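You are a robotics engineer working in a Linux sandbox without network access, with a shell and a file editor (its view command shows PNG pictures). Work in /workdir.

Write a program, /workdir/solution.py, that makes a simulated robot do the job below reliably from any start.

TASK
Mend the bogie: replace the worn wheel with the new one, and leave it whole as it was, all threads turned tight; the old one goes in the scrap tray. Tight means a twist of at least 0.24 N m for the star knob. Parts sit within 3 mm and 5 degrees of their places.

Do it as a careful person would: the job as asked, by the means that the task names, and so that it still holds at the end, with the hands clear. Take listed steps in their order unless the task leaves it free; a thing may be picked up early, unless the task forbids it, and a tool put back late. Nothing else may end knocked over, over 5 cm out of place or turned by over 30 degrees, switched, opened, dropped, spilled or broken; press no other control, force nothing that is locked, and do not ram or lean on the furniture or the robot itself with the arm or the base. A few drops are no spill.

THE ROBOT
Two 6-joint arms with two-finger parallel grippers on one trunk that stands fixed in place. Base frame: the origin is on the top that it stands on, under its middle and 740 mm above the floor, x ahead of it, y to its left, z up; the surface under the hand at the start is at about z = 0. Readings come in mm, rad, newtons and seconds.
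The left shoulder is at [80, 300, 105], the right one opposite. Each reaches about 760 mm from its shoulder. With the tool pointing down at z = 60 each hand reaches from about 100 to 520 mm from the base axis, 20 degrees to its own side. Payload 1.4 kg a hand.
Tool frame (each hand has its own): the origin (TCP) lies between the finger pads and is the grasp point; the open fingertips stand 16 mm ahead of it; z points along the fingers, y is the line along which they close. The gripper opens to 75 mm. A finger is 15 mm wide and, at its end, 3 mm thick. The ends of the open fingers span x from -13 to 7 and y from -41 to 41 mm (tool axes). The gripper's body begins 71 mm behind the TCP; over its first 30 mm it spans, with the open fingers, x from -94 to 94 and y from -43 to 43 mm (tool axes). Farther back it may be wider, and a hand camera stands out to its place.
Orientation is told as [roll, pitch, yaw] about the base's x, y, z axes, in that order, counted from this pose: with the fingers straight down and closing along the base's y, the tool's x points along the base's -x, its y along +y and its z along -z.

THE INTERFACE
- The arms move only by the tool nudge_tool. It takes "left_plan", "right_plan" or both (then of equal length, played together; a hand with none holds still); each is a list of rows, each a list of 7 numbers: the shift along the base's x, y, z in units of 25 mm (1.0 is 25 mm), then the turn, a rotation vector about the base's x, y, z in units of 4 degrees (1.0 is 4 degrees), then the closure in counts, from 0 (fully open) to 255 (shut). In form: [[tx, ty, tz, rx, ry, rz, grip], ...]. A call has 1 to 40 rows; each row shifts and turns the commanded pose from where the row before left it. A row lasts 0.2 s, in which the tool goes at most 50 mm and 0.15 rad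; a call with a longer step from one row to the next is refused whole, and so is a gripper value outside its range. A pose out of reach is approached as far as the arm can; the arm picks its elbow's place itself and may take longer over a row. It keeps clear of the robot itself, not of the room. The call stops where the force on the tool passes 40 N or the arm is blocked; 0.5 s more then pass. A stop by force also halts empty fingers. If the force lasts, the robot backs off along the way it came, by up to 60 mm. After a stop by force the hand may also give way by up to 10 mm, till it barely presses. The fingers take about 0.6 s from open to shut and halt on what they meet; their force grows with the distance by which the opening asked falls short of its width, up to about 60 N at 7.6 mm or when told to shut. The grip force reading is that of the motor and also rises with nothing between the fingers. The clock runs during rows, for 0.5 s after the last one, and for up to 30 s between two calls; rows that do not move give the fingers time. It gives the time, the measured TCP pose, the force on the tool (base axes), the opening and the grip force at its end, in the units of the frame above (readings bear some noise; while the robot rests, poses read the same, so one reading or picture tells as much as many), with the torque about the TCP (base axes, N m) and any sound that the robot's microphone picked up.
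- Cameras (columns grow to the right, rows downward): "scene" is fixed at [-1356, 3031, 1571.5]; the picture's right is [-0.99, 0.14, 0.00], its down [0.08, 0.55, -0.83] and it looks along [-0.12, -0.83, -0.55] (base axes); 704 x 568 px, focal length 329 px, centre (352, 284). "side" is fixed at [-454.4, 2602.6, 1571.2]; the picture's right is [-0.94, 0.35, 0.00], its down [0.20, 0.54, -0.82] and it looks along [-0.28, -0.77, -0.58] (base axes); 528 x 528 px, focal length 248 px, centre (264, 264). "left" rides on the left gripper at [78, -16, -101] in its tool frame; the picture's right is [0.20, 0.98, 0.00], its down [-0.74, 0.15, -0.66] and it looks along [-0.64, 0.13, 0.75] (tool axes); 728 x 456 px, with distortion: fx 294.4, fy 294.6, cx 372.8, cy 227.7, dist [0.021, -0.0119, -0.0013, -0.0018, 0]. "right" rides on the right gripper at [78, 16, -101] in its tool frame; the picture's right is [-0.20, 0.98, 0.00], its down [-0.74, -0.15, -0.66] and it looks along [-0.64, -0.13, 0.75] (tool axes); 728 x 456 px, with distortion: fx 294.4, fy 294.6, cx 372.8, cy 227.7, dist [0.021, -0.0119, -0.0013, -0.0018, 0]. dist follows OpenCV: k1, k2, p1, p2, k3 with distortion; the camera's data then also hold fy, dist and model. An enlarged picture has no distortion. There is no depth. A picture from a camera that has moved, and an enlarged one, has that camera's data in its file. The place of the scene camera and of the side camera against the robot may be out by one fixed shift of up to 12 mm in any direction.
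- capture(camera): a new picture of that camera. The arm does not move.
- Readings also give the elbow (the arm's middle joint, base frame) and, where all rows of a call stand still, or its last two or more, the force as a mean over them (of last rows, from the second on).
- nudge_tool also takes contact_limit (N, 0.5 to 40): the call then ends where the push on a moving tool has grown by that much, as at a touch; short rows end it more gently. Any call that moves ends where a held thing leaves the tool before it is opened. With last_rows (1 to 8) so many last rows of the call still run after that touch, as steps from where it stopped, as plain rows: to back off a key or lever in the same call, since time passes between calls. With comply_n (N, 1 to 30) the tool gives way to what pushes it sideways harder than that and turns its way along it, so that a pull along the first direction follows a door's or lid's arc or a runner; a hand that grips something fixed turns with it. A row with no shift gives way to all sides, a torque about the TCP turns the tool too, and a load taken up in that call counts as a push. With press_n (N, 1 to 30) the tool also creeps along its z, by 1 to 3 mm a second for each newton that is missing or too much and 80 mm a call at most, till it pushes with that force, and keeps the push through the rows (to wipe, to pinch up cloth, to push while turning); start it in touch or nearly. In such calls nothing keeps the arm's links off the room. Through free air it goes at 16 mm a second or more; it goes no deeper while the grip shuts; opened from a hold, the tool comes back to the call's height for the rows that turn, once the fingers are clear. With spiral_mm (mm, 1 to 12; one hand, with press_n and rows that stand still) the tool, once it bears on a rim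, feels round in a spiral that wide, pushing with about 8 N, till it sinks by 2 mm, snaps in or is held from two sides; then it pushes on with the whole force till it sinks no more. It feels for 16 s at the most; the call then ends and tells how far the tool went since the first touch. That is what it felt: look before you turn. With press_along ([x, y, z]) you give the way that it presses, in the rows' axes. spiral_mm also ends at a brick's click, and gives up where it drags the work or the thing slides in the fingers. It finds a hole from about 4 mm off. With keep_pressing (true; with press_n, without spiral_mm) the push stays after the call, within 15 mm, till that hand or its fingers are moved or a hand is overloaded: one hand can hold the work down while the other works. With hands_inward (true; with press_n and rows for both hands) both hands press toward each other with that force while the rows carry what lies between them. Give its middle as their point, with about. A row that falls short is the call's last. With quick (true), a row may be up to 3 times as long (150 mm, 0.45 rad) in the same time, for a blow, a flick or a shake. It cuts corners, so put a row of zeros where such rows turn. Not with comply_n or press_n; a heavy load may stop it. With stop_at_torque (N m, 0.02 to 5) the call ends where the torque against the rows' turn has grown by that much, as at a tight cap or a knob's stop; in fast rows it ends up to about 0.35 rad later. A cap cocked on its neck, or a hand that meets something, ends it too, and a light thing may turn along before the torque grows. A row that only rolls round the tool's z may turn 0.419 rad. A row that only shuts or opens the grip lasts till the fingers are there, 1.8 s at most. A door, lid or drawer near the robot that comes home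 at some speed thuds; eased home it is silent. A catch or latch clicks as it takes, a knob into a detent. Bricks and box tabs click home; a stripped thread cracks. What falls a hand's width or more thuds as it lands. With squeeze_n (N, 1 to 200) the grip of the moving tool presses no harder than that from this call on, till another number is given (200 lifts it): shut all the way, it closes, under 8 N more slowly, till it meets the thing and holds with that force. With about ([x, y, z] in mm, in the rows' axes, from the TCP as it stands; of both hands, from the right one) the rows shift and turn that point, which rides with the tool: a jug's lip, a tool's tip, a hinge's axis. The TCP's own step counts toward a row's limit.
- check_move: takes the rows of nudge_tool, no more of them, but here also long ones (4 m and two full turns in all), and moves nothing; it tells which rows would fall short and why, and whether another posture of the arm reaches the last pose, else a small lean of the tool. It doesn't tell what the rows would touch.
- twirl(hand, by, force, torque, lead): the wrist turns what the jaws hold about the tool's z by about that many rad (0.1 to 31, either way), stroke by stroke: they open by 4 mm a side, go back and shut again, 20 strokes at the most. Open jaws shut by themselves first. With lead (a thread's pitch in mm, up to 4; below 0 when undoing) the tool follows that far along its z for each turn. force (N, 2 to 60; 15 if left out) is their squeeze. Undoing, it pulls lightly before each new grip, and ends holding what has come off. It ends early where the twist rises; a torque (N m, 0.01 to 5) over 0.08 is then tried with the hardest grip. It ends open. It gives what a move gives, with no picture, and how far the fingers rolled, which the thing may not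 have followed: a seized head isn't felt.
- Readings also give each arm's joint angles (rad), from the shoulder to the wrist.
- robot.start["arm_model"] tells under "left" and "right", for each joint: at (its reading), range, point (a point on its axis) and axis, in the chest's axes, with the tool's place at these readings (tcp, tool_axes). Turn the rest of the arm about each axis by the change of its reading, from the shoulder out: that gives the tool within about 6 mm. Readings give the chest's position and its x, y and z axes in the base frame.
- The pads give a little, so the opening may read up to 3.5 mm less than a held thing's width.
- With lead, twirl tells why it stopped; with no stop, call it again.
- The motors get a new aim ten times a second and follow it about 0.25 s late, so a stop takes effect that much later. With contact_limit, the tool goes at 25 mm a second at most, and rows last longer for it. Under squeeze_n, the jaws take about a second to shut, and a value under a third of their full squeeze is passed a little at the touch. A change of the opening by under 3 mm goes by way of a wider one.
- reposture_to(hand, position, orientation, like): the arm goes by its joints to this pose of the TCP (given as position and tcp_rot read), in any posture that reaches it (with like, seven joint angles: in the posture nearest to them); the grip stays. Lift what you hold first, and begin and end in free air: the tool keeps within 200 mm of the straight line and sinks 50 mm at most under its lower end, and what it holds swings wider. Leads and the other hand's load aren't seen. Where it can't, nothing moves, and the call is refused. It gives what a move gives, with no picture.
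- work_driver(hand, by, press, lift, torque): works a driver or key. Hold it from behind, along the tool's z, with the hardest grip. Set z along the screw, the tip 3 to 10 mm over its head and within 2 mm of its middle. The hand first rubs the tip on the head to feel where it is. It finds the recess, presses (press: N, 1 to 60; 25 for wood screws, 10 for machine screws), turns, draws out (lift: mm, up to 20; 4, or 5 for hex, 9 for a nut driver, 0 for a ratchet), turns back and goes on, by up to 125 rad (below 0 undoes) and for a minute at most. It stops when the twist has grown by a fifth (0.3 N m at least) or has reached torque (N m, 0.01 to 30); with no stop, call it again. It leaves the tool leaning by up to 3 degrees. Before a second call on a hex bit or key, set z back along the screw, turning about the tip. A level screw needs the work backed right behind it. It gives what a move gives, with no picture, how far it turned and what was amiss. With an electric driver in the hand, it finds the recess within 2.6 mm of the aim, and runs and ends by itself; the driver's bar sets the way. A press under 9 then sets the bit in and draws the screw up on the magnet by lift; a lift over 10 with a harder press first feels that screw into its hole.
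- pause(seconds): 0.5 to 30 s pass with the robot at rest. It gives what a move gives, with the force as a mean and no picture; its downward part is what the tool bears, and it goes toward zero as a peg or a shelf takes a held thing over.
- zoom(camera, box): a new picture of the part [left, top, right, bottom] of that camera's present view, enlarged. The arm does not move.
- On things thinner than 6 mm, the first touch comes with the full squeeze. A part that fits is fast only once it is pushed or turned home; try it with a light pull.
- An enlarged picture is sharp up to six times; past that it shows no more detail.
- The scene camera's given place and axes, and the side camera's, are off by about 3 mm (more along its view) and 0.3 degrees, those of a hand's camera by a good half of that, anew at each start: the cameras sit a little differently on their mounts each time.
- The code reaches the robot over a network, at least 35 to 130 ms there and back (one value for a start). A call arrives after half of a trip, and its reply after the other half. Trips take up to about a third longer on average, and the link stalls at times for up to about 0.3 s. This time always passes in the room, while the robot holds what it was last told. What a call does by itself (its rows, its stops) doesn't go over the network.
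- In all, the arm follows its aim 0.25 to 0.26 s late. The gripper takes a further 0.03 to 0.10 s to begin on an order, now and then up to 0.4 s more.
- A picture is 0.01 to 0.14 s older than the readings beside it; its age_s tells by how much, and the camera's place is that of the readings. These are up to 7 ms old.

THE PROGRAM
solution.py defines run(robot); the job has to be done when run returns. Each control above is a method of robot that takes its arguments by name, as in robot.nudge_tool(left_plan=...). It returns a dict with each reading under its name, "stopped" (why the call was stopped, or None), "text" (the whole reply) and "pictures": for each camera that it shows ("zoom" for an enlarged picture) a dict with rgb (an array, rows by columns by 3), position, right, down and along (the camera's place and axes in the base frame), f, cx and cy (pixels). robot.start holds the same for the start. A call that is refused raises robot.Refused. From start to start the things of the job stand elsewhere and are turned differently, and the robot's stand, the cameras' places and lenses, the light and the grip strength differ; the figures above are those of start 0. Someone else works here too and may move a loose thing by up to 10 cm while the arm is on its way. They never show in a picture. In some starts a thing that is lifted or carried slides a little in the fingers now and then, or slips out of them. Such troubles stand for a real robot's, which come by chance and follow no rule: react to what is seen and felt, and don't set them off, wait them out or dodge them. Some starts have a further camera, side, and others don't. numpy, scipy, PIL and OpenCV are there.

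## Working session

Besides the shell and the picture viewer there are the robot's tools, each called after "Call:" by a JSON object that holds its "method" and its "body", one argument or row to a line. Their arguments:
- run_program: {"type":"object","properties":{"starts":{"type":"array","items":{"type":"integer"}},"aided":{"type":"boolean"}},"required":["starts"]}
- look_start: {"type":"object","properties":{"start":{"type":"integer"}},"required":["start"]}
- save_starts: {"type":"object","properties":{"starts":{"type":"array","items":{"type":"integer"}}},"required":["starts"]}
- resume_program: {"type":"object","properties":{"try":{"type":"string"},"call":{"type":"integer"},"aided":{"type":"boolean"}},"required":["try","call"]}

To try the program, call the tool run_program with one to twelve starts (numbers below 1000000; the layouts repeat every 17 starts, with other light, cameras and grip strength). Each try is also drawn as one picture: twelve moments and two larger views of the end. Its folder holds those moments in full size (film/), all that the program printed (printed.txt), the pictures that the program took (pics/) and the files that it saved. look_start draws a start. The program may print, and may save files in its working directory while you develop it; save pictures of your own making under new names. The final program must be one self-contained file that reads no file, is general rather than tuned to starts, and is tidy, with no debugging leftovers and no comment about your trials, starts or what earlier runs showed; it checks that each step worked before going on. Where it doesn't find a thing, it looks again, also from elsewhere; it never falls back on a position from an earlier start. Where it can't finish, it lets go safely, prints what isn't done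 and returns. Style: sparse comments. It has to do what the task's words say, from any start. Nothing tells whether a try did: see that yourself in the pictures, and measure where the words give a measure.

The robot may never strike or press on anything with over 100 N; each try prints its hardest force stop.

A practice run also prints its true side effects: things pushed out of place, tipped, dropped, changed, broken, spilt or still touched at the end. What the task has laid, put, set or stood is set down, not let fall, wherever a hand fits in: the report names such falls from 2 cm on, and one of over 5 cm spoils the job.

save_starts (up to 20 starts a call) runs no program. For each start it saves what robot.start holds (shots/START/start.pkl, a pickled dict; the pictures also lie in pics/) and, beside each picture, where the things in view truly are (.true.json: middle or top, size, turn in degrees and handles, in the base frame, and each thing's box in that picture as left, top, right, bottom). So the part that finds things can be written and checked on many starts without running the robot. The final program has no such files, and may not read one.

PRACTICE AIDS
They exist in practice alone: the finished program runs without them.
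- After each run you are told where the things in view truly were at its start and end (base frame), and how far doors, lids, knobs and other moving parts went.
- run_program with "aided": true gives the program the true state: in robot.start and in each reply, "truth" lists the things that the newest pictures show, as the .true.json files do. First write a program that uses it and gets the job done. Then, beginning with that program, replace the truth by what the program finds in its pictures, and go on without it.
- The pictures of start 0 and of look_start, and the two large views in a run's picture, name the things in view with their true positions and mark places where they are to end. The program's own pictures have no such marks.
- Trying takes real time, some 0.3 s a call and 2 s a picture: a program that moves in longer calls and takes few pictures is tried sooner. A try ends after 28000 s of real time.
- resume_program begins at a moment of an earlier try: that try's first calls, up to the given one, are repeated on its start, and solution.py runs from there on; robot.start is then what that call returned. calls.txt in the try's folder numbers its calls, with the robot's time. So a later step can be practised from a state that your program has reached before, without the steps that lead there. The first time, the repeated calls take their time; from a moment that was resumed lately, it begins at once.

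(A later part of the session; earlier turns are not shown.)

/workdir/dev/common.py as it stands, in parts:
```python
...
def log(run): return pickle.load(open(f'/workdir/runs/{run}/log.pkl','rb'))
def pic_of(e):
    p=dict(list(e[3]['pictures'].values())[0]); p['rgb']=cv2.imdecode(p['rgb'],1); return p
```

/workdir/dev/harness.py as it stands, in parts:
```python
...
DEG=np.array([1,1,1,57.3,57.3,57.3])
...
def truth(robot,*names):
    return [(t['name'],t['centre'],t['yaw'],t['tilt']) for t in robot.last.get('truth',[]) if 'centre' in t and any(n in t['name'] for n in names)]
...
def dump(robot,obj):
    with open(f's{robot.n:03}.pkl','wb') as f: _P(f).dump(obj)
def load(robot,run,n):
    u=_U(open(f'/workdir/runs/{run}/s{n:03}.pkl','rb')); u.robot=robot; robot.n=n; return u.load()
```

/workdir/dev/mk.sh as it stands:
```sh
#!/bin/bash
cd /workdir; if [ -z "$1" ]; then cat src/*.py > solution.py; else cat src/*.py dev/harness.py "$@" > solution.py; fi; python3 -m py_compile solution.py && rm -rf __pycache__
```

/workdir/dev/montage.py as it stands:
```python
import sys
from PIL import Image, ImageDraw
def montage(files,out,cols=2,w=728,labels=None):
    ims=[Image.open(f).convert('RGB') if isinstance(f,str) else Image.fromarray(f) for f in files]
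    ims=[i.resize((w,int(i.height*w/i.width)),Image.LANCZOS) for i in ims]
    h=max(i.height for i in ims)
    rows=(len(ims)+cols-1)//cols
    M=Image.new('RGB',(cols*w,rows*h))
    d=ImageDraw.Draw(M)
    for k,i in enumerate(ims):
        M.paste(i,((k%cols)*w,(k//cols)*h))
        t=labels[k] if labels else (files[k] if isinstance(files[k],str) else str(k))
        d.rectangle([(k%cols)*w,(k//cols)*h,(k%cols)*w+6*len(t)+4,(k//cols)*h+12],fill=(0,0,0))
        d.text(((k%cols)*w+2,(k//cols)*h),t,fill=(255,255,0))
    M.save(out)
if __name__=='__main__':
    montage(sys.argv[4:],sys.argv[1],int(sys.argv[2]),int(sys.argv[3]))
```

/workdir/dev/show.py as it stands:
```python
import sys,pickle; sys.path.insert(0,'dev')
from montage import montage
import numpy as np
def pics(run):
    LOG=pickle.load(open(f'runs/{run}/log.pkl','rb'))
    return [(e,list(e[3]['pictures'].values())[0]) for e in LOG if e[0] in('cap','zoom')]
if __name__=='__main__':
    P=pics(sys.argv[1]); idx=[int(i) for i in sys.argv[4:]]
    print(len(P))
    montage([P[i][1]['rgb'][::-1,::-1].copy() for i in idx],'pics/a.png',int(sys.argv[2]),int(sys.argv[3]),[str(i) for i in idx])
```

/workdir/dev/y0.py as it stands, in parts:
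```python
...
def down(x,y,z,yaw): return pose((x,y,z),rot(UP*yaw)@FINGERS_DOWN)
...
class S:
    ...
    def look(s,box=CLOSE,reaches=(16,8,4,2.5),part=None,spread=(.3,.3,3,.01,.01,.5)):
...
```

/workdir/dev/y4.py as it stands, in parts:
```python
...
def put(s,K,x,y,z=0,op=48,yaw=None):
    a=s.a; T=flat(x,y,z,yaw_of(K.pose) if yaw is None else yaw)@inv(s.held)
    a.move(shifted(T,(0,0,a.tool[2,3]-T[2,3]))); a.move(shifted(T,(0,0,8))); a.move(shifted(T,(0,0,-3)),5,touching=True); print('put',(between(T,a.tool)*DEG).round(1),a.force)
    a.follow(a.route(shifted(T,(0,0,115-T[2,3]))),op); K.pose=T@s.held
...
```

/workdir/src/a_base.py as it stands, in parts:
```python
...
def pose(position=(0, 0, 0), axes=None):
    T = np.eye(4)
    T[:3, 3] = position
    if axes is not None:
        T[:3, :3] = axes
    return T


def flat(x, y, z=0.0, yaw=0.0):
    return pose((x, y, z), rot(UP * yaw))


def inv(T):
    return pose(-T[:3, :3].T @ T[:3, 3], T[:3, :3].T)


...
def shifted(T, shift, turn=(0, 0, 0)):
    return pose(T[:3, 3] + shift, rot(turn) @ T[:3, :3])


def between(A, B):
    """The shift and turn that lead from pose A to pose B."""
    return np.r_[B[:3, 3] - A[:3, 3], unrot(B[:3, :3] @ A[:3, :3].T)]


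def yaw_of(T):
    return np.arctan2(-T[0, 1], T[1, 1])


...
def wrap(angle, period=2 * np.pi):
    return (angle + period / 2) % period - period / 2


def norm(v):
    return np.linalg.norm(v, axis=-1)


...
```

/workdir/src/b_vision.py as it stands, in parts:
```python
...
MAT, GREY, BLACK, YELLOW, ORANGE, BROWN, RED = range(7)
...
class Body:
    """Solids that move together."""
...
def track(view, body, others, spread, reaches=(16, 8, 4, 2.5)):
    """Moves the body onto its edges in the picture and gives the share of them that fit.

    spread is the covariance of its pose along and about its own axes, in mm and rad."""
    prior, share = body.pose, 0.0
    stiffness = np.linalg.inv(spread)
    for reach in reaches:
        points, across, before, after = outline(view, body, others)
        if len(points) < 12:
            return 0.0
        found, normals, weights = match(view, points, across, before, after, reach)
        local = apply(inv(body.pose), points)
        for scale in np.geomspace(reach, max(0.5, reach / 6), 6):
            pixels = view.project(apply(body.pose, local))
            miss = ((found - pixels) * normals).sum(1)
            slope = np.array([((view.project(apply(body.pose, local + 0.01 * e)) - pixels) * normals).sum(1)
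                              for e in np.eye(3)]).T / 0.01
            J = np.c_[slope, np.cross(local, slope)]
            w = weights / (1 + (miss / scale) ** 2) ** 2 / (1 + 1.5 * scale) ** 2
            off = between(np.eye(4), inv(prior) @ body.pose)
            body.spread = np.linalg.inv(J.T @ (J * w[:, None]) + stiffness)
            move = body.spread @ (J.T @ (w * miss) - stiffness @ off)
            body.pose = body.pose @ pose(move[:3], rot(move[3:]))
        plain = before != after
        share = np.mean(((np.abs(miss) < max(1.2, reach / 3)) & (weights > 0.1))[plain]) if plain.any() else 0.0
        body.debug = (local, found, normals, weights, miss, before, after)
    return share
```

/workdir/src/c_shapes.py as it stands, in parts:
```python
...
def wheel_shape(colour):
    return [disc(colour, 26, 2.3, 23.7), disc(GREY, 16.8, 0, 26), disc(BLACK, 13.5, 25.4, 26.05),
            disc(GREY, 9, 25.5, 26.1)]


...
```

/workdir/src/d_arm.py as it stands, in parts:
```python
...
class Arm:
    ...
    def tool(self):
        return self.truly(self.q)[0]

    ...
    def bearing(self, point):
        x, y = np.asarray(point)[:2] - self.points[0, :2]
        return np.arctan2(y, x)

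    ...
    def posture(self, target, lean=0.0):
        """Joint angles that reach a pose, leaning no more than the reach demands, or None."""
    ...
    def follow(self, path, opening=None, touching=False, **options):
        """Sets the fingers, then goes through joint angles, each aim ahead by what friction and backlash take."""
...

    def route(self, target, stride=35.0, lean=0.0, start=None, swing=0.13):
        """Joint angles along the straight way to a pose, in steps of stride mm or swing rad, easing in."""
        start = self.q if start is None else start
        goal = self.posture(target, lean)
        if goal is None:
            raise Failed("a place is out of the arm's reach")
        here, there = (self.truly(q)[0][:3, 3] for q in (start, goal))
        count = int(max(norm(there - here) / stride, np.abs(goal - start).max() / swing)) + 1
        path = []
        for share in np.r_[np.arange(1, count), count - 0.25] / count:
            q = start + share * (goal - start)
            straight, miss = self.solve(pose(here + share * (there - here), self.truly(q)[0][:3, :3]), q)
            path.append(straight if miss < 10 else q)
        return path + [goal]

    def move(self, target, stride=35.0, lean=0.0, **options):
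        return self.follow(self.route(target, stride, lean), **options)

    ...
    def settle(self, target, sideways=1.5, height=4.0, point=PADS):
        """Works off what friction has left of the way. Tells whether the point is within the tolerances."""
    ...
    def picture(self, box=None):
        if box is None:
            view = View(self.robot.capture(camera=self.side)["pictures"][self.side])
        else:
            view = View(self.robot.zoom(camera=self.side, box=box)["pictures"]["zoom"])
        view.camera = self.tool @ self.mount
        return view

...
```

Call:
{"method": "run_program", "body": {
  "starts": [0],
  "aided": true
}}

```text
start 0: the program ran to its end; ended at 211 s after 62 calls; force stops 0; side effects: none; picture: runs/013_start0/film.png
truly, at the start (base frame, mm): scrap tray top [259.0, 480.0, 4.0], turned -90.0 degrees; leaflet middle [536.0, 202.0, 133.0], turned -93.0 degrees; scrap tray middle [259.0, 480.0, 18.0], turned -90.0 degrees
truly, at the end (base frame, mm): wheel middle [259.0, 248.0, 38.0], turned -90.0 degrees; wheel middle [358.0, 46.0, 13.0], turned 29.0 degrees; wheel guard middle [259.0, 200.0, 65.0], turned -90.0 degrees; star knob middle [218.0, 3.0, 9.0], turned -161.0 degrees; star knob middle [147.0, 44.0, 9.0], turned -153.0 degrees; worn wheel middle [259.0, 152.0, 38.0], turned -90.0 degrees; scrap tray top [259.0, 480.0, 4.0], turned -90.0 degrees; leaflet middle [536.0, 202.0, 133.0], turned -93.0 degrees; scrap tray middle [259.0, 480.0, 18.0], turned -90.0 degrees
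] [-0.4  2.1 -1.7  0.8  0.5 -0.8] [ -2.5   1.9 -10.9] 31.9 2.7 [([259.0, 152.0, 74.0], 163.0)]
4 60.4 [-0.5  0.1  1.  -0.   0.1  0.3] [-0.2  1.8  0.8  0.7  0.6 -1.2] [-2.7  0.5 -8.7] 32.2 3.37 [([259.0, 152.0, 75.0], 45.0)]
5 69.8 [-0.3 -0.2  2.2 -0.1 -0.1  0.2] [-0.1  1.4  2.2  0.7  0.6 -1.3] [-2.4  2.5 -6.9] 32.2 4.05 [([259.0, 152.0, 76.0], -73.0)]
6 78.4 [ 0.1 -1.6  1.1 -0.1  0.   0. ] [ 0.2  1.7  0.5  0.6  0.5 -1.7] [-2.3  1.3 -7.1] 32.5 4.72 [([259.0, 152.0, 76.0], 169.0)]
7 87.8 [ 0.4 -0.2  0.4 -0.2 -0.2  0. ] [-0.1  1.3  0.2  0.3  0.6 -1.6] [-1.   0.8 -7.2] 32.5 5.39 [([259.0, 152.0, 77.0], 52.0)]
8 97.2 [ 0.8  0.6 -0.9  0.  -0.1  0.3] [-1.1  0.7  6.  -0.2  0.8 -0.6] [ 0.4  0.9 -2.6] 32.8 6.07 [([258.0, 153.0, 85.0], -65.0)]
look 30 0.78 [ 0.5 -0.1 -0.1 -0.  -0.2 -0.4] part 0.80 [261.43 153.66  96.19] yaw -152.2 tilt 1.3
[('star knob', [259.0, 248.0, 70.0], -90.0, 0), ('star knob', [261.0, 153.0, 105.0], -153.0, 1)]
put [-1.   1.6  0.3  0.4  0.3 -0. ] [0.3 0.2 6.9]
-2.100000000000002 2.18999999999997
0 119.3 [-0.2  0.3 -0.7 -0.1  0.6 -0.1] [-0.5  0.8 -0.8  0.4  0.3 -1.2] [ -0.8  -0.9 -11.2] 31.9 0.68 [([259.0, 248.0, 71.0], 154.0)]
1 128.7 [-1.5 -0.3 -1.   0.1  0.3  0.1] [-1.   1.9 -1.4  0.9  0.6 -1.5] [ -2.2  -0.1 -11.1] 32.2 1.36 [([259.0, 248.0, 72.0], 38.0)]
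2 138.6 [ 0.  -0.1 -0.7 -0.2  0.3 -0.2] [-0.6  0.6 -1.2  0.6  0.5 -1.5] [-1.3 -0.2 -9.2] 32.5 2.04 [([259.0, 248.0, 73.0], -78.0)]
3 148.0 [ 0.2 -0.7 -0.9 -0.1  0.1 -0.2] [-0.9  0.7 -0.9  0.6  0.4 -1.5] [-2.9  0.8 -9.7] 32.8 2.72 [([259.0, 248.0, 74.0], 167.0)]
4 157.4 [-2.6  0.9  0.1 -0.   0.2  0.1] [-0.8  1.3  0.1  0.7  0.4 -1.8] [-1.1 -0.5 -8. ] 32.8 3.39 [([259.0, 248.0, 75.0], 52.0)]
5 166.8 [-0.8 -0.7 -1.   0.   0.1  0.2] [-1.   1.4 -1.   0.6  0.4 -1.8] [ -0.9  -0.3 -11.4] 32.5 4.07 [([259.0, 248.0, 76.0], -64.0)]
6 176.4 [-1.2  0.3 -0.1 -0.   0.1  0.2] [-0.7  1.6  0.   0.4  0.3 -1.2] [ -0.2  -1.9 -11.5] 32.2 4.75 [([259.0, 248.0, 76.0], -179.0)]
7 185.8 [0.5 1.  0.4 0.  0.2 0.1] [-0.2  0.6  0.2 -0.1  0.4 -1.7] [-1.  -1.  -9.4] 31.9 5.43 [([259.0, 248.0, 77.0], 64.0)]
8 195.2 [-0.4  1.6  0.3  0.1  0.1  0.1] [-0.3  0.6  7.8 -0.4  0.2 -0.7] [ 0.2  1.1 -1.1] 32.2 6.11 [([259.0, 249.0, 86.0], -51.0)]
look 56 0.76 [-0.2 -0.8 -0.2  0.  -0.1  0.1] part 0.89 [259.24 250.05  92.91] yaw -161.3 tilt 0.6
[('star knob', [259.0, 250.0, 102.0], -161.0, 1), ('star knob', [147.0, 44.0, 9.0], -153.0, 0)]
put [-0.1  0.8  1.3 -0.1  0.1 -0.1] [-0.3 -1.1  5.9]
look 62 0.79 [ 0.  -0.6 -0.5 -0.  -0.1 -0.6]
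```

```bash
cd /workdir && ls runs/013_start0/*.pkl && sed -i '/^def main/,$d' dev/y4.py && cat > dev/y5.py <<'EOF'
def pick(s,K,T,op,up=115):
    a=s.a; a.opening=op
    a.move(shifted(T,(0,0,max(a.tool[2,3],T[2,3]+20)-T[2,3]))); a.move(shifted(T,(0,0,22))); a.move(T,12); a.settle(T,1,2.5); a.follow([a.q],0); print('pick',(between(T,a.tool)*DEG).round(1),a.force,a.width)
    held=inv(a.tool)@K.pose; T=a.tool
    a.move(shifted(T,(0,0,up-T[2,3])),8); print('lift',(between(T,a.tool)*DEG).round(1),a.force,a.width)
    K.pose=a.tool@held; s.look(part=K,spread=(3,3,3,.05,.05,.05)); s.held=inv(a.tool)@K.pose
def main(robot):
    s=load(robot,'013_start0',62); a=s.a
    for T in (down(270,152,110,0),down(259,248,110,1.5),down(259,152,110,-1.5)): a.move(T); s.look(part=s.guard,spread=(2,2,.2,.003,.003,.03)); a.picture([280,120,460,232])
    pick(s,s.guard,down(257,200,83,0),46); print(truth(robot,'guard'))
    put(s,s.guard,150,170); a.move(down(259,200,115,0)); s.look(); dump(robot,s)
    for T in (down(270,152,110,0),down(259,248,110,1.5),down(259,152,110,-1.5)): a.move(T); s.look(); a.picture([280,120,460,232])
    W=s.worn=s.fixed.pop(); s.loose.append(W)
    pick(s,W,down(257,152,51,0),64); print(truth(robot,'worn'))
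    put(s,W,259,480,4,64,yaw_of(W.pose)+.6); dump(robot,s)
    a.picture(); a.move(down(230,420,150,.3)); a.picture()
    for T in (down(270,152,110,0),down(259,152,105,1.3),down(259,152,105,-1.5),down(240,152,100,0)): a.move(T); s.look(); a.picture([270,90,470,215])
    dump(robot,s)
EOF
dev/mk.sh dev/y0.py dev/y4.py dev/y5.py
```

```text
runs/013_start0/log.pkl
runs/013_start0/s030.pkl
runs/013_start0/s056.pkl
runs/013_start0/s062.pkl
```

Call:
{"method": "resume_program", "body": {
  "try": "013_start0",
  "call": 62,
  "aided": true
}}

```text
start 0: the program ran to its end; ended at 302 s after 56 calls; force stops 0; side effects: none; picture: runs/014_start0/film.png
truly, at the start (base frame, mm): scrap tray top [259.0, 480.0, 4.0], turned -90.0 degrees; leaflet middle [536.0, 202.0, 133.0], turned -93.0 degrees; scrap tray middle [259.0, 480.0, 18.0], turned -90.0 degrees
truly, at the end (base frame, mm): wheel middle [259.0, 248.0, 38.0], turned -90.0 degrees; worn wheel middle [260.0, 478.0, 17.0], turned -56.0 degrees; scrap tray top [259.0, 480.0, 4.0], turned -90.0 degrees; leaflet middle [536.0, 202.0, 133.0], turned -93.0 degrees; scrap tray middle [259.0, 480.0, 18.0], turned -90.0 degrees
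look 64 0.75 [-0.2  0.1 -0.6 -0.1 -0.1 -0.1] part 0.96 [259.08 199.87  52.02] yaw -90.0 tilt 0.0
look 67 0.81 [ 0.1  0.4  0.1  0.1 -0.2  0.1] part 0.73 [259.06 199.8   52.02] yaw -90.1 tilt 0.0
look 70 0.82 [ 0.2 -0.4 -1.3 -0.1 -0.1  0.1] part 0.76 [258.92 200.07  52.01] yaw -89.9 tilt 0.0
pick [-0.2 -0.9 -1.2  0.1 -0.   0.3] [-0.7 -0.1 -0.4] 31.4
lift [ 0.2  0.5 31.   0.1  0.5  0.2] [-0.6  0.4 -3.1] 31.4
look 78 0.79 [ 0.4  0.5 -0.   0.2  0.  -0.1] part 0.98 [260.04 200.19  82.82] yaw -89.5 tilt 0.8
[('wheel guard', [260.0, 200.0, 96.0], -90.0, 0)]
put [-1.5  0.6  0.1  0.3  0.3 -0. ] [-0.6 -3.   6.6]
look 84 0.83 [-0.6 -0.2  0.3  0.   0.  -0.1] 
look 86 0.79 [-0.1  0.3 -0.1 -0.   0.  -0.1] 
look 89 0.81 [ 0.   0.6  0.2  0.1 -0.2  0. ] 
look 92 0.84 [-0.1  0.1 -0.6  0.1 -0.1 -0. ] 
pick [ 0.8 -0.6  0.9 -0.   0.1  0. ] [-1.2  0.7  0.5] 51.0
lift [ 0.4  0.1 59.3  0.3  0.4 -0. ] [-1.6 -0.2 -3.7] 51.0
look 99 0.78 [-0.1 -0.1 -0.1  0.   0.   0.1] part 0.66 [260.47 151.7   83.88] yaw -90.0 tilt 0.6
[('worn wheel', [260.0, 152.0, 97.0], -90.0, 1)]
put [ 1.   0.  -0.5 -0.2 -0.  -0.1] [1.4 0.6 5.5]
look 108 0.79 [-0.1  0.4 -0.2  0.1 -0.  -0.1] 
look 111 0.83 [-0.2 -0.4  0.2  0.2 -0.1  0.2] 
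look 114 0.87 [-0.5  0.8 -0.3  0.   0.1 -0. ] 
look 117 0.76 [-0.9  0.   0.1 -0.1  0.1  0.1]
```

```bash
cd /workdir && ls runs/014_start0/*.pkl && head -3 runs/014_start0/calls.txt && tail -1 runs/014_start0/calls.txt && cat > dev/sh.py <<'EOF'
from common import *
L={e[0]:e for e in log(sys.argv[1]) if e[3]['pictures']}
idx=[int(i) for i in sys.argv[4:]]
montage([pic_of(L[i])['rgb'][::-1,::-1].copy() for i in idx],'pics/a.png',int(sys.argv[2]),int(sys.argv[3]),[str(i) for i in idx])
EOF
python3 dev/sh.py 014_start0 3 620 65 68 78 87 90 99 109 112 118
```

```text
runs/014_start0/log.pkl
runs/014_start0/s084.pkl
runs/014_start0/s103.pkl
runs/014_start0/s118.pkl
1 1.7 s nudge_tool
2 3.0 s nudge_tool
3 3.2 s zoom
118 302.0 s zoom
```

View /workdir/pics/a.png

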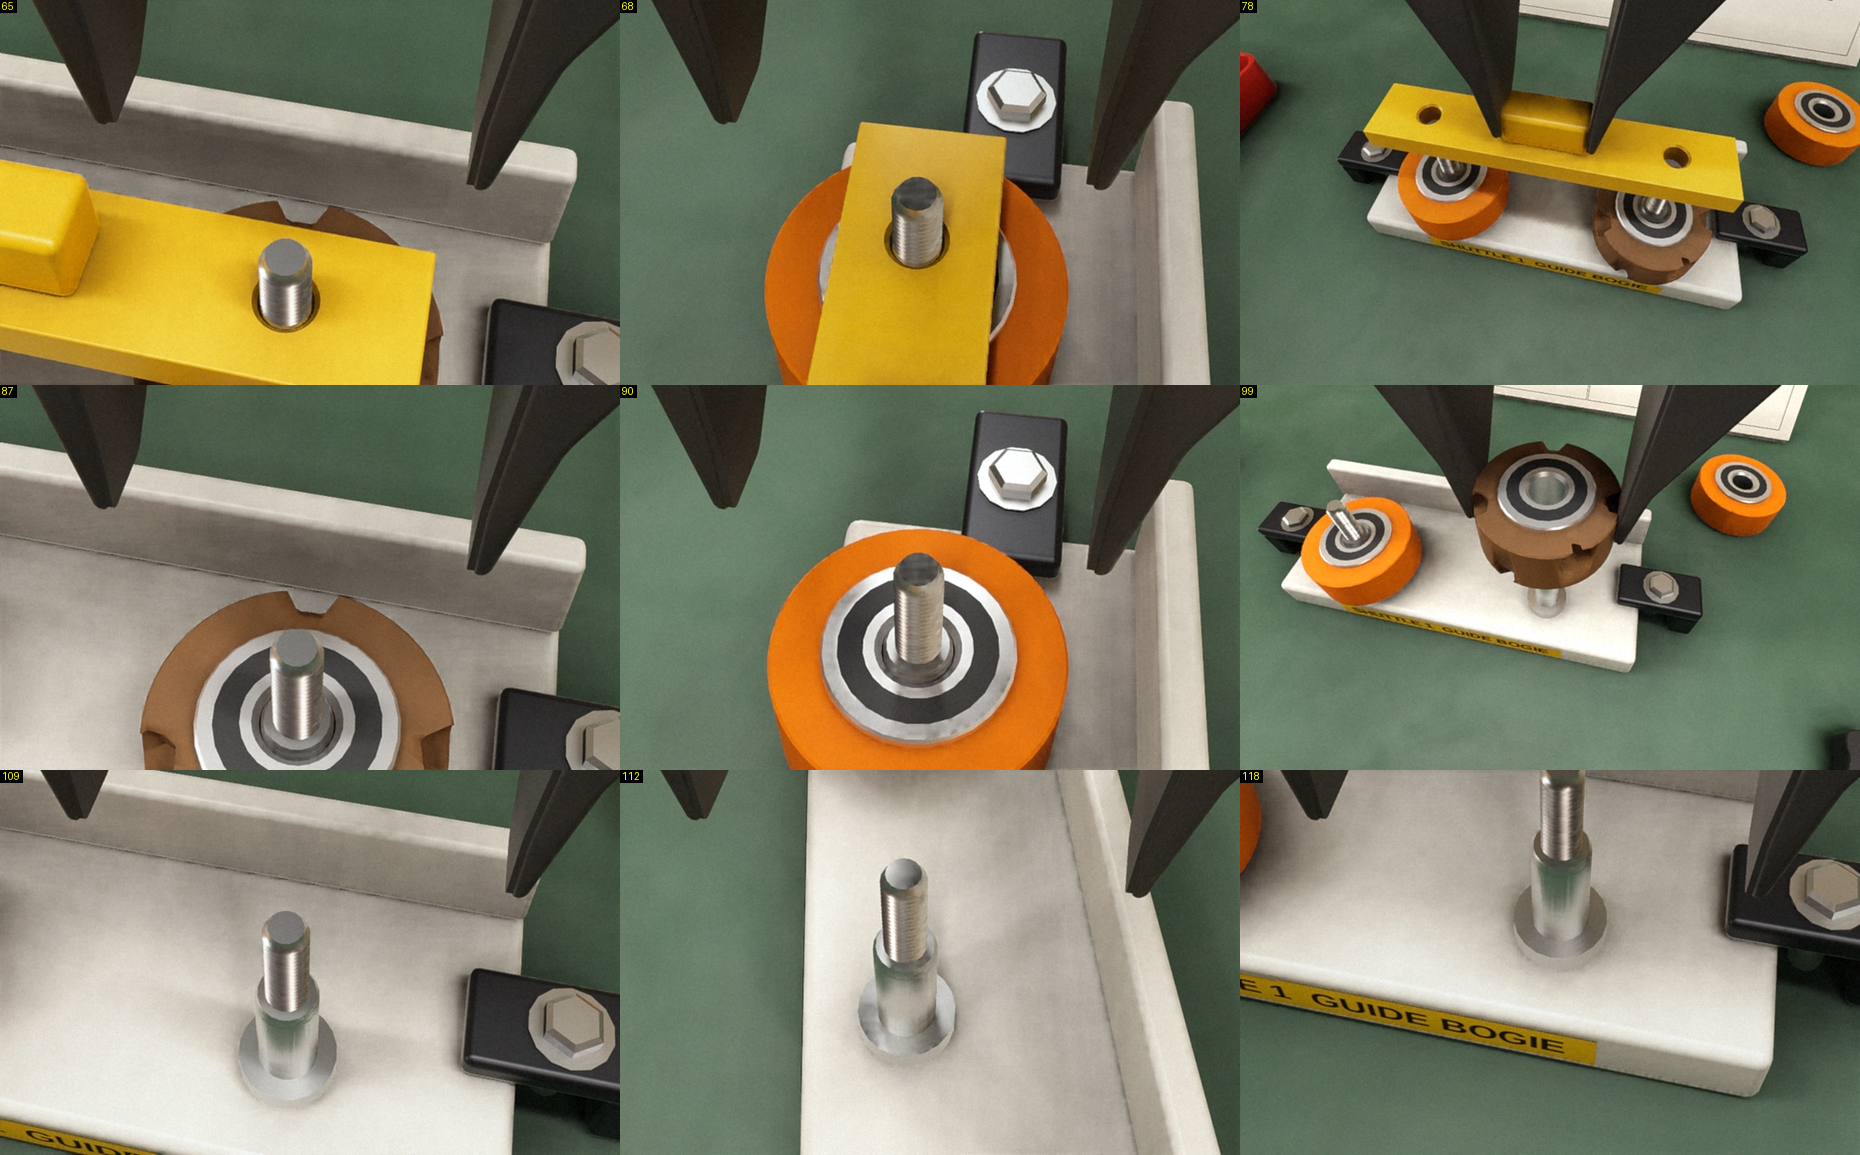

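```bash
cd /workdir && sed -i 's/disc(GREY, 16.8, 0, 26), disc(BLACK, 13.5, 25.4, 26.05)/disc(GREY, 16.7, 0, 26), disc(BLACK, 14.2, 25.4, 26.05)/; s/disc(GREY, 9, 25.5, 26.1)/disc(GREY, 9.5, 25.5, 26.1)/' src/c_shapes.py && sed -i '/^def main/,$d' dev/y5.py && cat > dev/y6.py <<'EOF'
def fit(s,K,seat,op,release=True):
    a=s.a
    def at(z): return shifted(seat,(0,0,z-seat[2,3]))@inv(s.held)
    def off(): return (between(seat,a.tool@s.held)*DEG).round(1)
    a.move(at(92)); a.move(at(83),8)
    for i in range(2):
        K.pose=a.tool@s.held; s.look(part=K,spread=(2,2,2,.03,.03,.05)); s.held=inv(a.tool)@K.pose; n=s.robot.n; print('hover',off())
        a.settle(at(83),.5,3,s.held[:3,3]); print('settled',s.robot.n-n,off())
    if not release: return at,off
    a.move(at(70),4,touching=True); print('in',off(),a.force)
    a.move(at(seat[2,3]-3),5,touching=True); print('down',off(),a.force)
    a.follow(a.route(shifted(a.tool,(0,0,115-a.tool[2,3]))),op); K.pose=seat; s.look(part=K,spread=(2,2,2,.03,.03,.05))
def fetch(s,K,h,op,yaw=None):
    a=s.a; y=a.bearing(K.xy) if yaw is None else yaw; a.opening=75
    a.move(down(*K.xy,115,y)); a.move(down(*K.xy,h+35,y)); s.look(None,part=K,spread=(8,8,2,.01,.01,.3)); s.look(part=K,spread=(3,3,2,.01,.01,.1))
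    y=y if yaw is None else yaw_of(K.pose)+np.pi/2
    pick(s,K,down(*K.xy,K.pose[2,3]+h,y)@pose((2,0,0)),op)
def main(robot):
    s=load(robot,'014_start0',118); a=s.a; s.fixed[1].solids=wheel_shape(ORANGE)
    W=Body(wheel_shape(ORANGE),flat(358,46)); s.loose.append(W); a.move(down(259,152,115,0))
    fetch(s,W,26,64); fit(s,W,flat(259,152,25,yaw_of(W.pose)-yaw_of(a.tool)),64); print(truth(robot,'wheel'))
    s.loose.remove(W); s.fixed.append(W)
    G=s.guard; fetch(s,G,31,46,0); fit(s,G,s.B@flat(0,0,52),46); print(truth(robot,'guard'))
    K=s.knobs[0]; fetch(s,K,22,48); at,off=fit(s,K,flat(259,152,62,yaw_of(K.pose)-yaw_of(a.tool)+1.4),48,False); dump(robot,s)
    for z in (76,72,69,66,63): a.move(at(z),3,touching=True); print(z,off(),a.force,truth(robot,'knob'))
    K.pose=a.tool@s.held; s.look(part=K,spread=(2,2,2,.03,.03,.05)); a.picture([280,120,460,232]); dump(robot,s)
EOF
dev/mk.sh dev/y0.py dev/y4.py dev/y5.py dev/y6.py
```

```text
(no output)
```

Call:
{"method": "resume_program", "body": {
  "try": "014_start0",
  "call": 118,
  "aided": true
}}

```text
start 0: the program crashed; ended at 303 s after 1 calls; force stops 0; side effects: none; picture: runs/015_start0/film.png
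truly, at the start (base frame, mm): scrap tray top [259.0, 480.0, 4.0], turned -90.0 degrees; leaflet middle [536.0, 202.0, 133.0], turned -93.0 degrees; scrap tray middle [259.0, 480.0, 18.0], turned -90.0 degrees
truly, at the end (base frame, mm): wheel middle [259.0, 248.0, 38.0], turned -90.0 degrees; wheel middle [358.0, 46.0, 13.0], turned 29.0 degrees; wheel guard middle [147.0, 173.0, 13.0], turned -89.0 degrees; star knob middle [218.0, 3.0, 9.0], turned -161.0 degrees; worn wheel middle [260.0, 478.0, 17.0], turned -56.0 degrees; scrap tray top [259.0, 480.0, 4.0], turned -90.0 degrees; leaflet middle [536.0, 202.0, 133.0], turned -93.0 degrees; scrap tray middle [259.0, 480.0, 18.0], turned -90.0 degrees
Traceback (most recent call last):
  File "solution.py", line 687, in run
    try: main(robot)
         ~~~~^^^^^^^
  File "solution.py", line 757, in main
    fetch(s,W,26,64); fit(s,W,flat(259,152,25,yaw_of(W.pose)-yaw_of(a.tool)),64); print(truth(robot,'wheel'))
    ~~~~~^^^^^^^^^^^
  File "solution.py", line 751, in fetch
    a.move(down(*K.xy,115,y)); a.move(down(*K.xy,h+35,y)); s.look(None,part=K,spread=(8,8,2,.01,.01,.3)); s.look(part=K,spread=(3,3,2,.01,.01,.1))
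    ~~~~~~^^^^^^^^^^^^^^^^^^^
  File "solution.py", line 608, in move
    return self.follow(self.route(target, stride, lean), **options)
                       ~~~~~~~~~~^^^^^^^^^^^^^^^^^^^^^^
  File "solution.py", line 597, in route
    raise Failed("a place is out of the arm's reach")
<run_path>.Failed: a place is out of the arm's reach
```

```bash
cd /workdir && sed -i 's/def route(self, target, stride=35.0, lean=0.0/def route(self, target, stride=35.0, lean=0.3/; s/def move(self, target, stride=35.0, lean=0.0/def move(self, target, stride=35.0, lean=0.3/' src/d_arm.py && dev/mk.sh dev/y0.py dev/y4.py dev/y5.py dev/y6.py
```

```text
(no output)
```

Call:
{"method": "resume_program", "body": {
  "try": "014_start0",
  "call": 118,
  "aided": true
}}

```text
start 0: the program crashed; ended at 317 s after 12 calls; force stops 0; side effects: shuttle wheel is still touched; picture: runs/016_start0/film.png
truly, at the start (base frame, mm): scrap tray top [259.0, 480.0, 4.0], turned -90.0 degrees; leaflet middle [536.0, 202.0, 133.0], turned -93.0 degrees; scrap tray middle [259.0, 480.0, 18.0], turned -90.0 degrees
truly, at the end (base frame, mm): wheel middle [360.0, 45.0, 89.0], turned 29.0 degrees; worn wheel middle [260.0, 478.0, 17.0], turned -56.0 degrees; scrap tray top [259.0, 480.0, 4.0], turned -90.0 degrees; leaflet middle [536.0, 202.0, 133.0], turned -93.0 degrees
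look 122 0.88 [ 0.8 -0.8  0.2 -0.1 -0.1 -0. ] part 0.96 [359.98  45.54   1.72] yaw 2.3 tilt 0.1
look 123 0.52 [ 0.7 -0.7  0.2 -0.1 -0.1 -0. ] part 0.86 [359.65  45.7    2.18] yaw 2.2 tilt 0.0
pick [-0.1  1.1  0.9  0.4 -0.1  0.1] [-1.9  1.8  0.2] 50.4
lift [-0.5  0.  75.6 -1.2 -1.2 -0.1] [ 1.7 -0.7 -3.1] 50.4
Traceback (most recent call last):
  File "solution.py", line 687, in run
    try: main(robot)
         ~~~~^^^^^^^
  File "solution.py", line 757, in main
    fetch(s,W,26,64); fit(s,W,flat(259,152,25,yaw_of(W.pose)-yaw_of(a.tool)),64); print(truth(robot,'wheel'))
    ~~~~~^^^^^^^^^^^
  File "solution.py", line 753, in fetch
    pick(s,K,down(*K.xy,K.pose[2,3]+h,y)@pose((2,0,0)),op)
    ~~~~^^^^^^^^^^^^^^^^^^^^^^^^^^^^^^^^^^^^^^^^^^^^^^^^^^
  File "solution.py", line 736, in pick
    K.pose=a.tool@held; s.look(part=K,spread=(3,3,3,.05,.05,.05)); s.held=inv(a.tool)@K.pose
                        ~~~~~~^^^^^^^^^^^^^^^^^^^^^^^^^^^^^^^^^^^
  File "solution.py", line 703, in look
    fix=P@inv(anc.pose); v.camera=fix@v.camera; a.correct(fix@a.tool,anc.spread)
                                                ~~~~~~~~~^^^^^^^^^^^^^^^^^^^^^^^
  File "solution.py", line 505, in correct
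    self.doubt = self.doubt - gain @ (expected - covariance) @ gain.T + doubt(*[3e-4] * 6, *[0] * 6, *[0.1] * 3)
                                      ~~~~~~~~~^~~~~~~~~~~~
TypeError: unsupported operand type(s) for -: 'float' and 'NoneType'
```

```bash
cd /workdir && sed -i 's/    prior, share = body.pose, 0.0/    prior, share, body.spread = body.pose, 0.0, spread/' src/b_vision.py && dev/mk.sh dev/y0.py dev/y4.py dev/y5.py dev/y6.py
```

```text
(no output)
```

Call:
{"method": "resume_program", "body": {
  "try": "014_start0",
  "call": 118,
  "aided": true
}}

```text
start 0: the program ran to its end; ended at 390 s after 68 calls; force stops 0; side effects: shuttle knob is still touched; picture: runs/017_start0/film.png
truly, at the start (base frame, mm): scrap tray top [259.0, 480.0, 4.0], turned -90.0 degrees; leaflet middle [536.0, 202.0, 133.0], turned -93.0 degrees; scrap tray middle [259.0, 480.0, 18.0], turned -90.0 degrees
truly, at the end (base frame, mm): wheel middle [259.0, 152.0, 38.0], turned 70.0 degrees; wheel guard middle [259.0, 200.0, 65.0], turned -90.0 degrees; star knob middle [218.0, 3.0, 9.0], turned -161.0 degrees; star knob middle [259.0, 152.0, 78.0], turned -1.0 degrees; worn wheel middle [260.0, 478.0, 17.0], turned -56.0 degrees; scrap tray top [259.0, 480.0, 4.0], turned -90.0 degrees; leaflet middle [536.0, 202.0, 133.0], turned -93.0 degrees; scrap tray middle [259.0, 480.0, 18.0], turned -90.0 degrees
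k 143 0.73 [ 0.4 -0.5  0.6  0.1 -0.1 -0.2] part 0.99 [146.15 173.07   0.89] yaw -89.7 tilt 0.4
pick [ 0.4 -0.1  0.7  0.1  0.2 -0. ] [-0.6 -0.7 -1.8] 31.4
lift [ 1.2 -0.6 82.8 -0.1 -0.1 -0.1] [ 0.4  1.6 -3.3] 31.4
look 149 0.8 [-0.3 -0.4  0.3 -0.1  0.   0.1] part 0.86 [148.91 171.74  83.38] yaw -88.9 tilt 1.7
look 152 0.8 [ 0.1  0.  -0.4  0.1 -0.   0.2] part 0.97 [260.59 199.76  83.26] yaw -90.0 tilt 0.1
hover [ 1.6 -0.2 31.3  0.   0.1 -0. ]
settled 5 [ 0.2  0.3 31.4  0.2  0.3  0. ]
look 158 0.81 [ 0.6 -0.1 -0.3 -0.1 -0.1  0.2] part 0.94 [259.73 200.17  83.39] yaw -90.1 tilt 0.4
hover [ 0.7  0.2 31.4  0.   0.4 -0.1]
settled 1 [ 0.3 -0.3 31.5  0.   0.5 -0.1]
in [ 0.8 -1.  17.9 -0.1 -0.1  0.2] [ 2.8 -1.5  0.7]
down [ 1.4 -0.4  0.2 -0.2 -0.1 -0. ] [ 1.1 -0.7  7. ]
look 163 0.8 [-0.9  0.7  0.5  0.2  0.2  0.1] part 0.94 [259.03 200.5   51.93] yaw -90.1 tilt 0.1
[('wheel guard', [259.0, 200.0, 65.0], -90.0, 0)]
look 166 0.77 [-1.2  0.3 -1.1 -0.2  0.2  0.1] part 0.90 [145.3   43.19   0.25] yaw -152.4 tilt 0.0
look 167 0.56 [-0.9 -0.2 -0.6 -0.   0.1  0.1] part 0.85 [144.62  43.88   1.09] yaw -153.0 tilt 0.1
pick [-0.9 -0.   1.5 -0.7 -0.  -0. ] [-0.5  2.5  0.5] 32.5
lift [ 0.7  1.2 89.3  0.3  0.1 -0. ] [-0.4  0.  -2.6] 32.5
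look 173 0.79 [ 0.1  0.1  0.2  0.   0.  -0.1] part 0.95 [145.69  43.33  90.99] yaw -152.2 tilt 2.3
look 176 0.81 [-0.1 -0.2  0.1  0.1 -0.  -0.1] part 0.93 [259.31 150.98  85.33] yaw -0.4 tilt 0.5
hover [ 0.3 -1.  23.3  0.3 -0.4  0.5]
settled 1 [-0.4 -0.2 23.   0.6 -0.4  0.1]
look 178 0.8 [ 0.6  0.3 -0.1  0.1 -0.2  0.3] part 0.92 [259.28 152.24  85.  ] yaw -0.4 tilt 0.8
hover [ 0.3  0.2 23.   0.7 -0.5  0.5]
settled 1 [ 0.2 -0.3 23.1  0.6 -0.4  0.3]
76 [-0.9 -0.5 13.5  0.1 -0.1 -0. ] [ 0.3 -0.9  2. ] [('star knob', [218.0, 3.0, 9.0], -161.0, 0), ('star knob', [258.0, 152.0, 84.0], -1.0, 2)]
72 [ 0.1 -1.   9.9  0.  -0.1 -0. ] [-1.5 -0.5  2.4] [('star knob', [218.0, 3.0, 9.0], -161.0, 0), ('star knob', [258.0, 151.0, 80.0], -1.0, 2)]
69 [ 0.6 -0.3  7.7 -0.  -0.3  0.1] [ 0.7 -0.3  2. ] [('star knob', [218.0, 3.0, 9.0], -161.0, 0), ('star knob', [259.0, 152.0, 78.0], -1.0, 0)]
66 [ 0.3 -0.8  7.6  0.  -0.2 -0. ] [2.9 0.4 8.3] [('star knob', [218.0, 3.0, 9.0], -161.0, 0), ('star knob', [259.0, 152.0, 78.0], -1.0, 0)]
63 [ 0.6 -0.7  7.5 -0.1 -0.2 -0. ] [ 2.7 -0.2 11.4] [('star knob', [218.0, 3.0, 9.0], -161.0, 0), ('star knob', [259.0, 152.0, 78.0], -1.0, 0)]
look 185 0.79 [ 0.   0.2  0.1  0.1 -0.   0.2] part 0.95 [259.16 151.87  68.87] yaw -0.8 tilt 0.5
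```

```bash
cd /workdir && head -16 runs/017_start0/printed.txt; ls runs/017_start0/*.pkl; sed -i '/^def main/,$d' dev/y6.py && cat > dev/y7.py <<'EOF'
def main(robot):
    s=load(robot,'017_start0',186); a=s.a; K=s.knobs[0]; k=np.array([259,152.]); az=a.bearing(k)
    def at(spin,z): return down(*k,z,az+spin)@pose((2,0,0))
    def tr(): return [t[1:3] for t in truth(robot,'knob') if norm(t[1][:2]-k)<9]
    z=91.5; turned=0
    sp=[x for x in np.arange(-2.4,2.4,.03) if a.posture(at(x,z)) is not None]; lo,hi=min(sp)+.03,max(sp)-.03
    for i in range(9):
        y0=yaw_of(a.tool); s0=wrap(y0-az); end=max(lo,s0-(5.7*2*np.pi-turned))
        rise=(end-s0)/2/np.pi*1.25; z+=rise
        path=[a.posture(at(s0+f*(end-s0),z-(1-f)*rise-(3 if i==0 else 0))) for f in np.r_[.02,np.linspace(0,1,14)[1:-1],.98,1]]
        a.follow(path,0,True,quick=True); e1=between(at(end,z),a.tool)*DEG
        turned+=(y0-yaw_of(a.tool))%(2*np.pi)
        print(i,robot.last['clock'],e1.round(1),a.force,a.torque[2],a.width,round(turned/2/np.pi,2),tr())
        up=a.route(shifted(a.tool,(0,0,z+20-a.tool[2,3])))[-1:]
        back=a.route(at(hi,z+20),start=up[-1],swing=.36)
        a.follow(up+back+a.route(at(hi,z),12,start=back[-1]),48,quick=True)
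    a.follow([a.q],0); s.turned=turned; s.z=z; dump(robot,s)
    y0=yaw_of(a.tool); s0=wrap(y0-az); d=0
    for j in range(45):
        d+=.25 if j<5 else .05
        a.follow([a.posture(at(s0-d,z))],None,True)
        t=(y0-yaw_of(a.tool))%(2*np.pi); print(f'{d:.2f} lag {d-t:.3f} turns {(turned+t)/2/np.pi:.3f}',a.torque[2],a.force[:2],a.width,tr()[0][1])
        if 'crack' in robot.last['text']: break
EOF
dev/mk.sh dev/y0.py dev/y4.py dev/y5.py dev/y6.py dev/y7.py
```

```text
look 122 0.55 [ 1.  -1.   0.3 -0.1 -0.1 -0. ] part 0.95 [360.38  45.86   1.65] yaw 1.3 tilt 0.1
look 123 0.42 [ 0.7 -0.7  0.2 -0.1 -0.1 -0. ] part 0.87 [360.01  46.01   2.19] yaw 1.2 tilt 0.0
pick [-1.2 -1.2  0.6 -0.1 -0.2 -0.2] [-0.5  0.4  0.6] 50.4
lift [-0.   0.2 73.4 -0.8 -0.7 -0.1] [-0.1 -0.5 -3.3] 50.4
look 131 0.0 [0. 0. 0. 0. 0. 0.] part 0.92 [359.19  44.83  75.4 ] yaw 1.2 tilt 0.7
look 134 0.8 [-0.5  0.   0.1  0.2 -0.  -0.3] part 0.93 [258.59 152.19  82.46] yaw 42.0 tilt 0.4
hover [-0.4  0.2 57.5  0.4 -0.2  0.1]
settled 0 [-0.4  0.2 57.5  0.4 -0.2  0.1]
look 135 0.8 [-0.3  0.1  0.   0.2 -0.  -0.3] part 0.93 [258.6  152.23  82.41] yaw 42.0 tilt 0.5
hover [-0.4  0.2 57.4  0.4 -0.3  0.1]
settled 0 [-0.4  0.2 57.4  0.4 -0.3  0.1]
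in [-0.8 -0.3 45.1  0.1 -0.3 -0.2] [-0.2 -1.1  0.1]
down [ 0.4 -0.6 -0.2 -0.2  0.1  0.2] [ 1.8 -1.1  5.9]
look 139 0.8 [-0.7  1.1  0.7  0.1  0.1  0.3] part 0.94 [258.86 151.85  24.61] yaw 41.9 tilt 0.2
[('wheel', [259.0, 248.0, 38.0], -90.0, 0), ('wheel', [259.0, 152.0, 38.0], 70.0, 0), ('worn wheel', [260.0, 478.0, 17.0], -56.0, 0)]
look 142 0.75 [-0.2 -0.5 -0.4 -0.2  0.1  0. ] part 0.99 [145.9  172.34   0.  ] yaw -89.3 tilt 0.2
runs/017_start0/log.pkl
runs/017_start0/s179.pkl
runs/017_start0/s186.pkl
```

Call:
{"method": "resume_program", "body": {
  "try": "017_start0",
  "call": 186,
  "aided": true
}}

```text
start 0: the program ran to its end; ended at 507 s after 64 calls; force stops 0; side effects: shuttle knob is still touched; picture: runs/018_start0/film.png
truly, at the start (base frame, mm): scrap tray top [259.0, 480.0, 4.0], turned -90.0 degrees; leaflet middle [536.0, 202.0, 133.0], turned -93.0 degrees; scrap tray middle [259.0, 480.0, 18.0], turned -90.0 degrees
truly, at the end (base frame, mm): wheel middle [259.0, 248.0, 38.0], turned -90.0 degrees; wheel middle [259.0, 152.0, 38.0], turned 70.0 degrees; wheel guard middle [259.0, 201.0, 65.0], turned -90.0 degrees; star knob middle [218.0, 3.0, 9.0], turned -161.0 degrees; star knob middle [259.0, 152.0, 70.0], turned -58.0 degrees; worn wheel middle [260.0, 478.0, 17.0], turned -56.0 degrees; scrap tray top [259.0, 480.0, 4.0], turned -90.0 degrees; leaflet middle [536.0, 202.0, 133.0], turned -93.0 degrees; scrap tray middle [259.0, 480.0, 18.0], turned -90.0 degrees
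9  2.4] 0.08 32.2 5.7 [([259.0, 152.0, 71.0], 109.0)]
0.25 lag 0.040 turns 5.729 0.08 [-1.  -1.7] 32.2 97.0
0.50 lag 0.035 turns 5.769 0.06 [-2.2  0.1] 32.2 82.0
0.75 lag 0.040 turns 5.808 0.08 [-1.1 -0.5] 32.2 68.0
1.00 lag 0.042 turns 5.848 0.05 [-1.7 -0.6] 32.2 54.0
1.25 lag 0.039 turns 5.888 0.07 [-2.1 -1. ] 32.2 40.0
1.30 lag 0.018 turns 5.899 0.07 [-4.2 -0.3] 32.2 35.0
1.35 lag 0.017 turns 5.908 0.09 [-4.4  1.4] 32.2 32.0
1.40 lag 0.016 turns 5.916 0.07 [-3.8  0.3] 32.2 29.0
1.45 lag 0.021 turns 5.923 0.09 [-2.2 -2.3] 32.2 27.0
1.50 lag 0.020 turns 5.931 0.04 [-3.4  0.1] 32.2 24.0
1.55 lag 0.014 turns 5.940 0.06 [-4.1  0.3] 32.2 21.0
1.60 lag 0.019 turns 5.947 0.06 [-3.7  0.6] 32.2 18.0
1.65 lag 0.020 turns 5.955 0.1 [-2.6  0.1] 32.2 15.0
1.70 lag 0.014 turns 5.964 0.08 [-6.1  1.9] 32.2 12.0
1.75 lag 0.017 turns 5.971 0.11 [-3.4  0.6] 32.2 9.0
1.80 lag 0.019 turns 5.979 0.11 [-4.9  0.4] 32.2 6.0
1.85 lag 0.021 turns 5.987 0.1 [-5.1  1.2] 32.2 3.0
1.90 lag 0.028 turns 5.993 0.11 [-2.6  0.1] 32.2 1.0
1.95 lag 0.030 turns 6.001 0.17 [-5.8  0.9] 32.2 -2.0
2.00 lag 0.031 turns 6.009 0.22 [-3.8 -0.1] 32.2 -5.0
2.05 lag 0.036 turns 6.016 0.23 [-3.6 -0.2] 32.2 -7.0
2.10 lag 0.040 turns 6.023 0.26 [-6.2 -0.2] 32.2 -10.0
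2.15 lag 0.041 turns 6.031 0.24 [-3.4  0.3] 32.2 -13.0
2.20 lag 0.044 turns 6.039 0.32 [-6.6  0.6] 32.2 -16.0
2.25 lag 0.049 turns 6.046 0.34 [-4.3  0.9] 32.2 -18.0
2.30 lag 0.055 turns 6.053 0.37 [-3.   0.8] 32.2 -21.0
2.35 lag 0.063 turns 6.059 0.47 [-2.9  2. ] 32.2 -23.0
2.40 lag 0.066 turns 6.067 0.49 [-0.5 -0.9] 32.2 -26.0
2.45 lag 0.074 turns 6.074 0.57 [-0.9 -1.2] 32.2 -28.0
2.50 lag 0.081 turns 6.080 0.62 [ 1.4 -0.8] 32.2 -30.0
2.55 lag 0.089 turns 6.087 0.67 [ 1.1 -0.9] 32.2 -33.0
2.60 lag 0.095 turns 6.094 0.74 [ 2.4 -1.6] 32.2 -35.0
2.65 lag 0.101 turns 6.101 0.83 [ 3.4 -2.3] 32.2 -38.0
2.70 lag 0.111 turns 6.107 0.85 [ 0.4 -0.8] 32.2 -40.0
2.75 lag 0.119 turns 6.114 0.89 [ 0.8 -0.6] 32.2 -42.0
2.80 lag 0.123 turns 6.122 0.94 [ 1.5 -1.4] 32.2 -45.0
2.85 lag 0.127 turns 6.129 1.03 [ 3.2 -3.7] 32.2 -47.0
2.90 lag 0.137 turns 6.135 1.05 [ 2.6 -3.4] 32.2 -49.0
2.95 lag 0.139 turns 6.143 1.2 [ 4.  -2.4] 32.2 -52.0
3.00 lag 0.148 turns 6.149 1.22 [ 3.7 -3.4] 32.2 -54.0
3.05 lag 0.151 turns 6.157 1.28 [ 3.2 -4.3] 32.2 -57.0
3.10 lag 0.141 turns 6.166 1.2 [ 2.1 -2.4] 32.5 -57.0
3.15 lag 0.146 turns 6.174 1.16 [ 3.8 -2.7] 32.8 -58.0
3.20 lag 0.140 turns 6.182 1.13 [ 2.4 -4.6] 32.8 -58.0
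3.25 lag 0.139 turns 6.191 1.14 [ 1.1 -3.1] 32.8 -58.0
```

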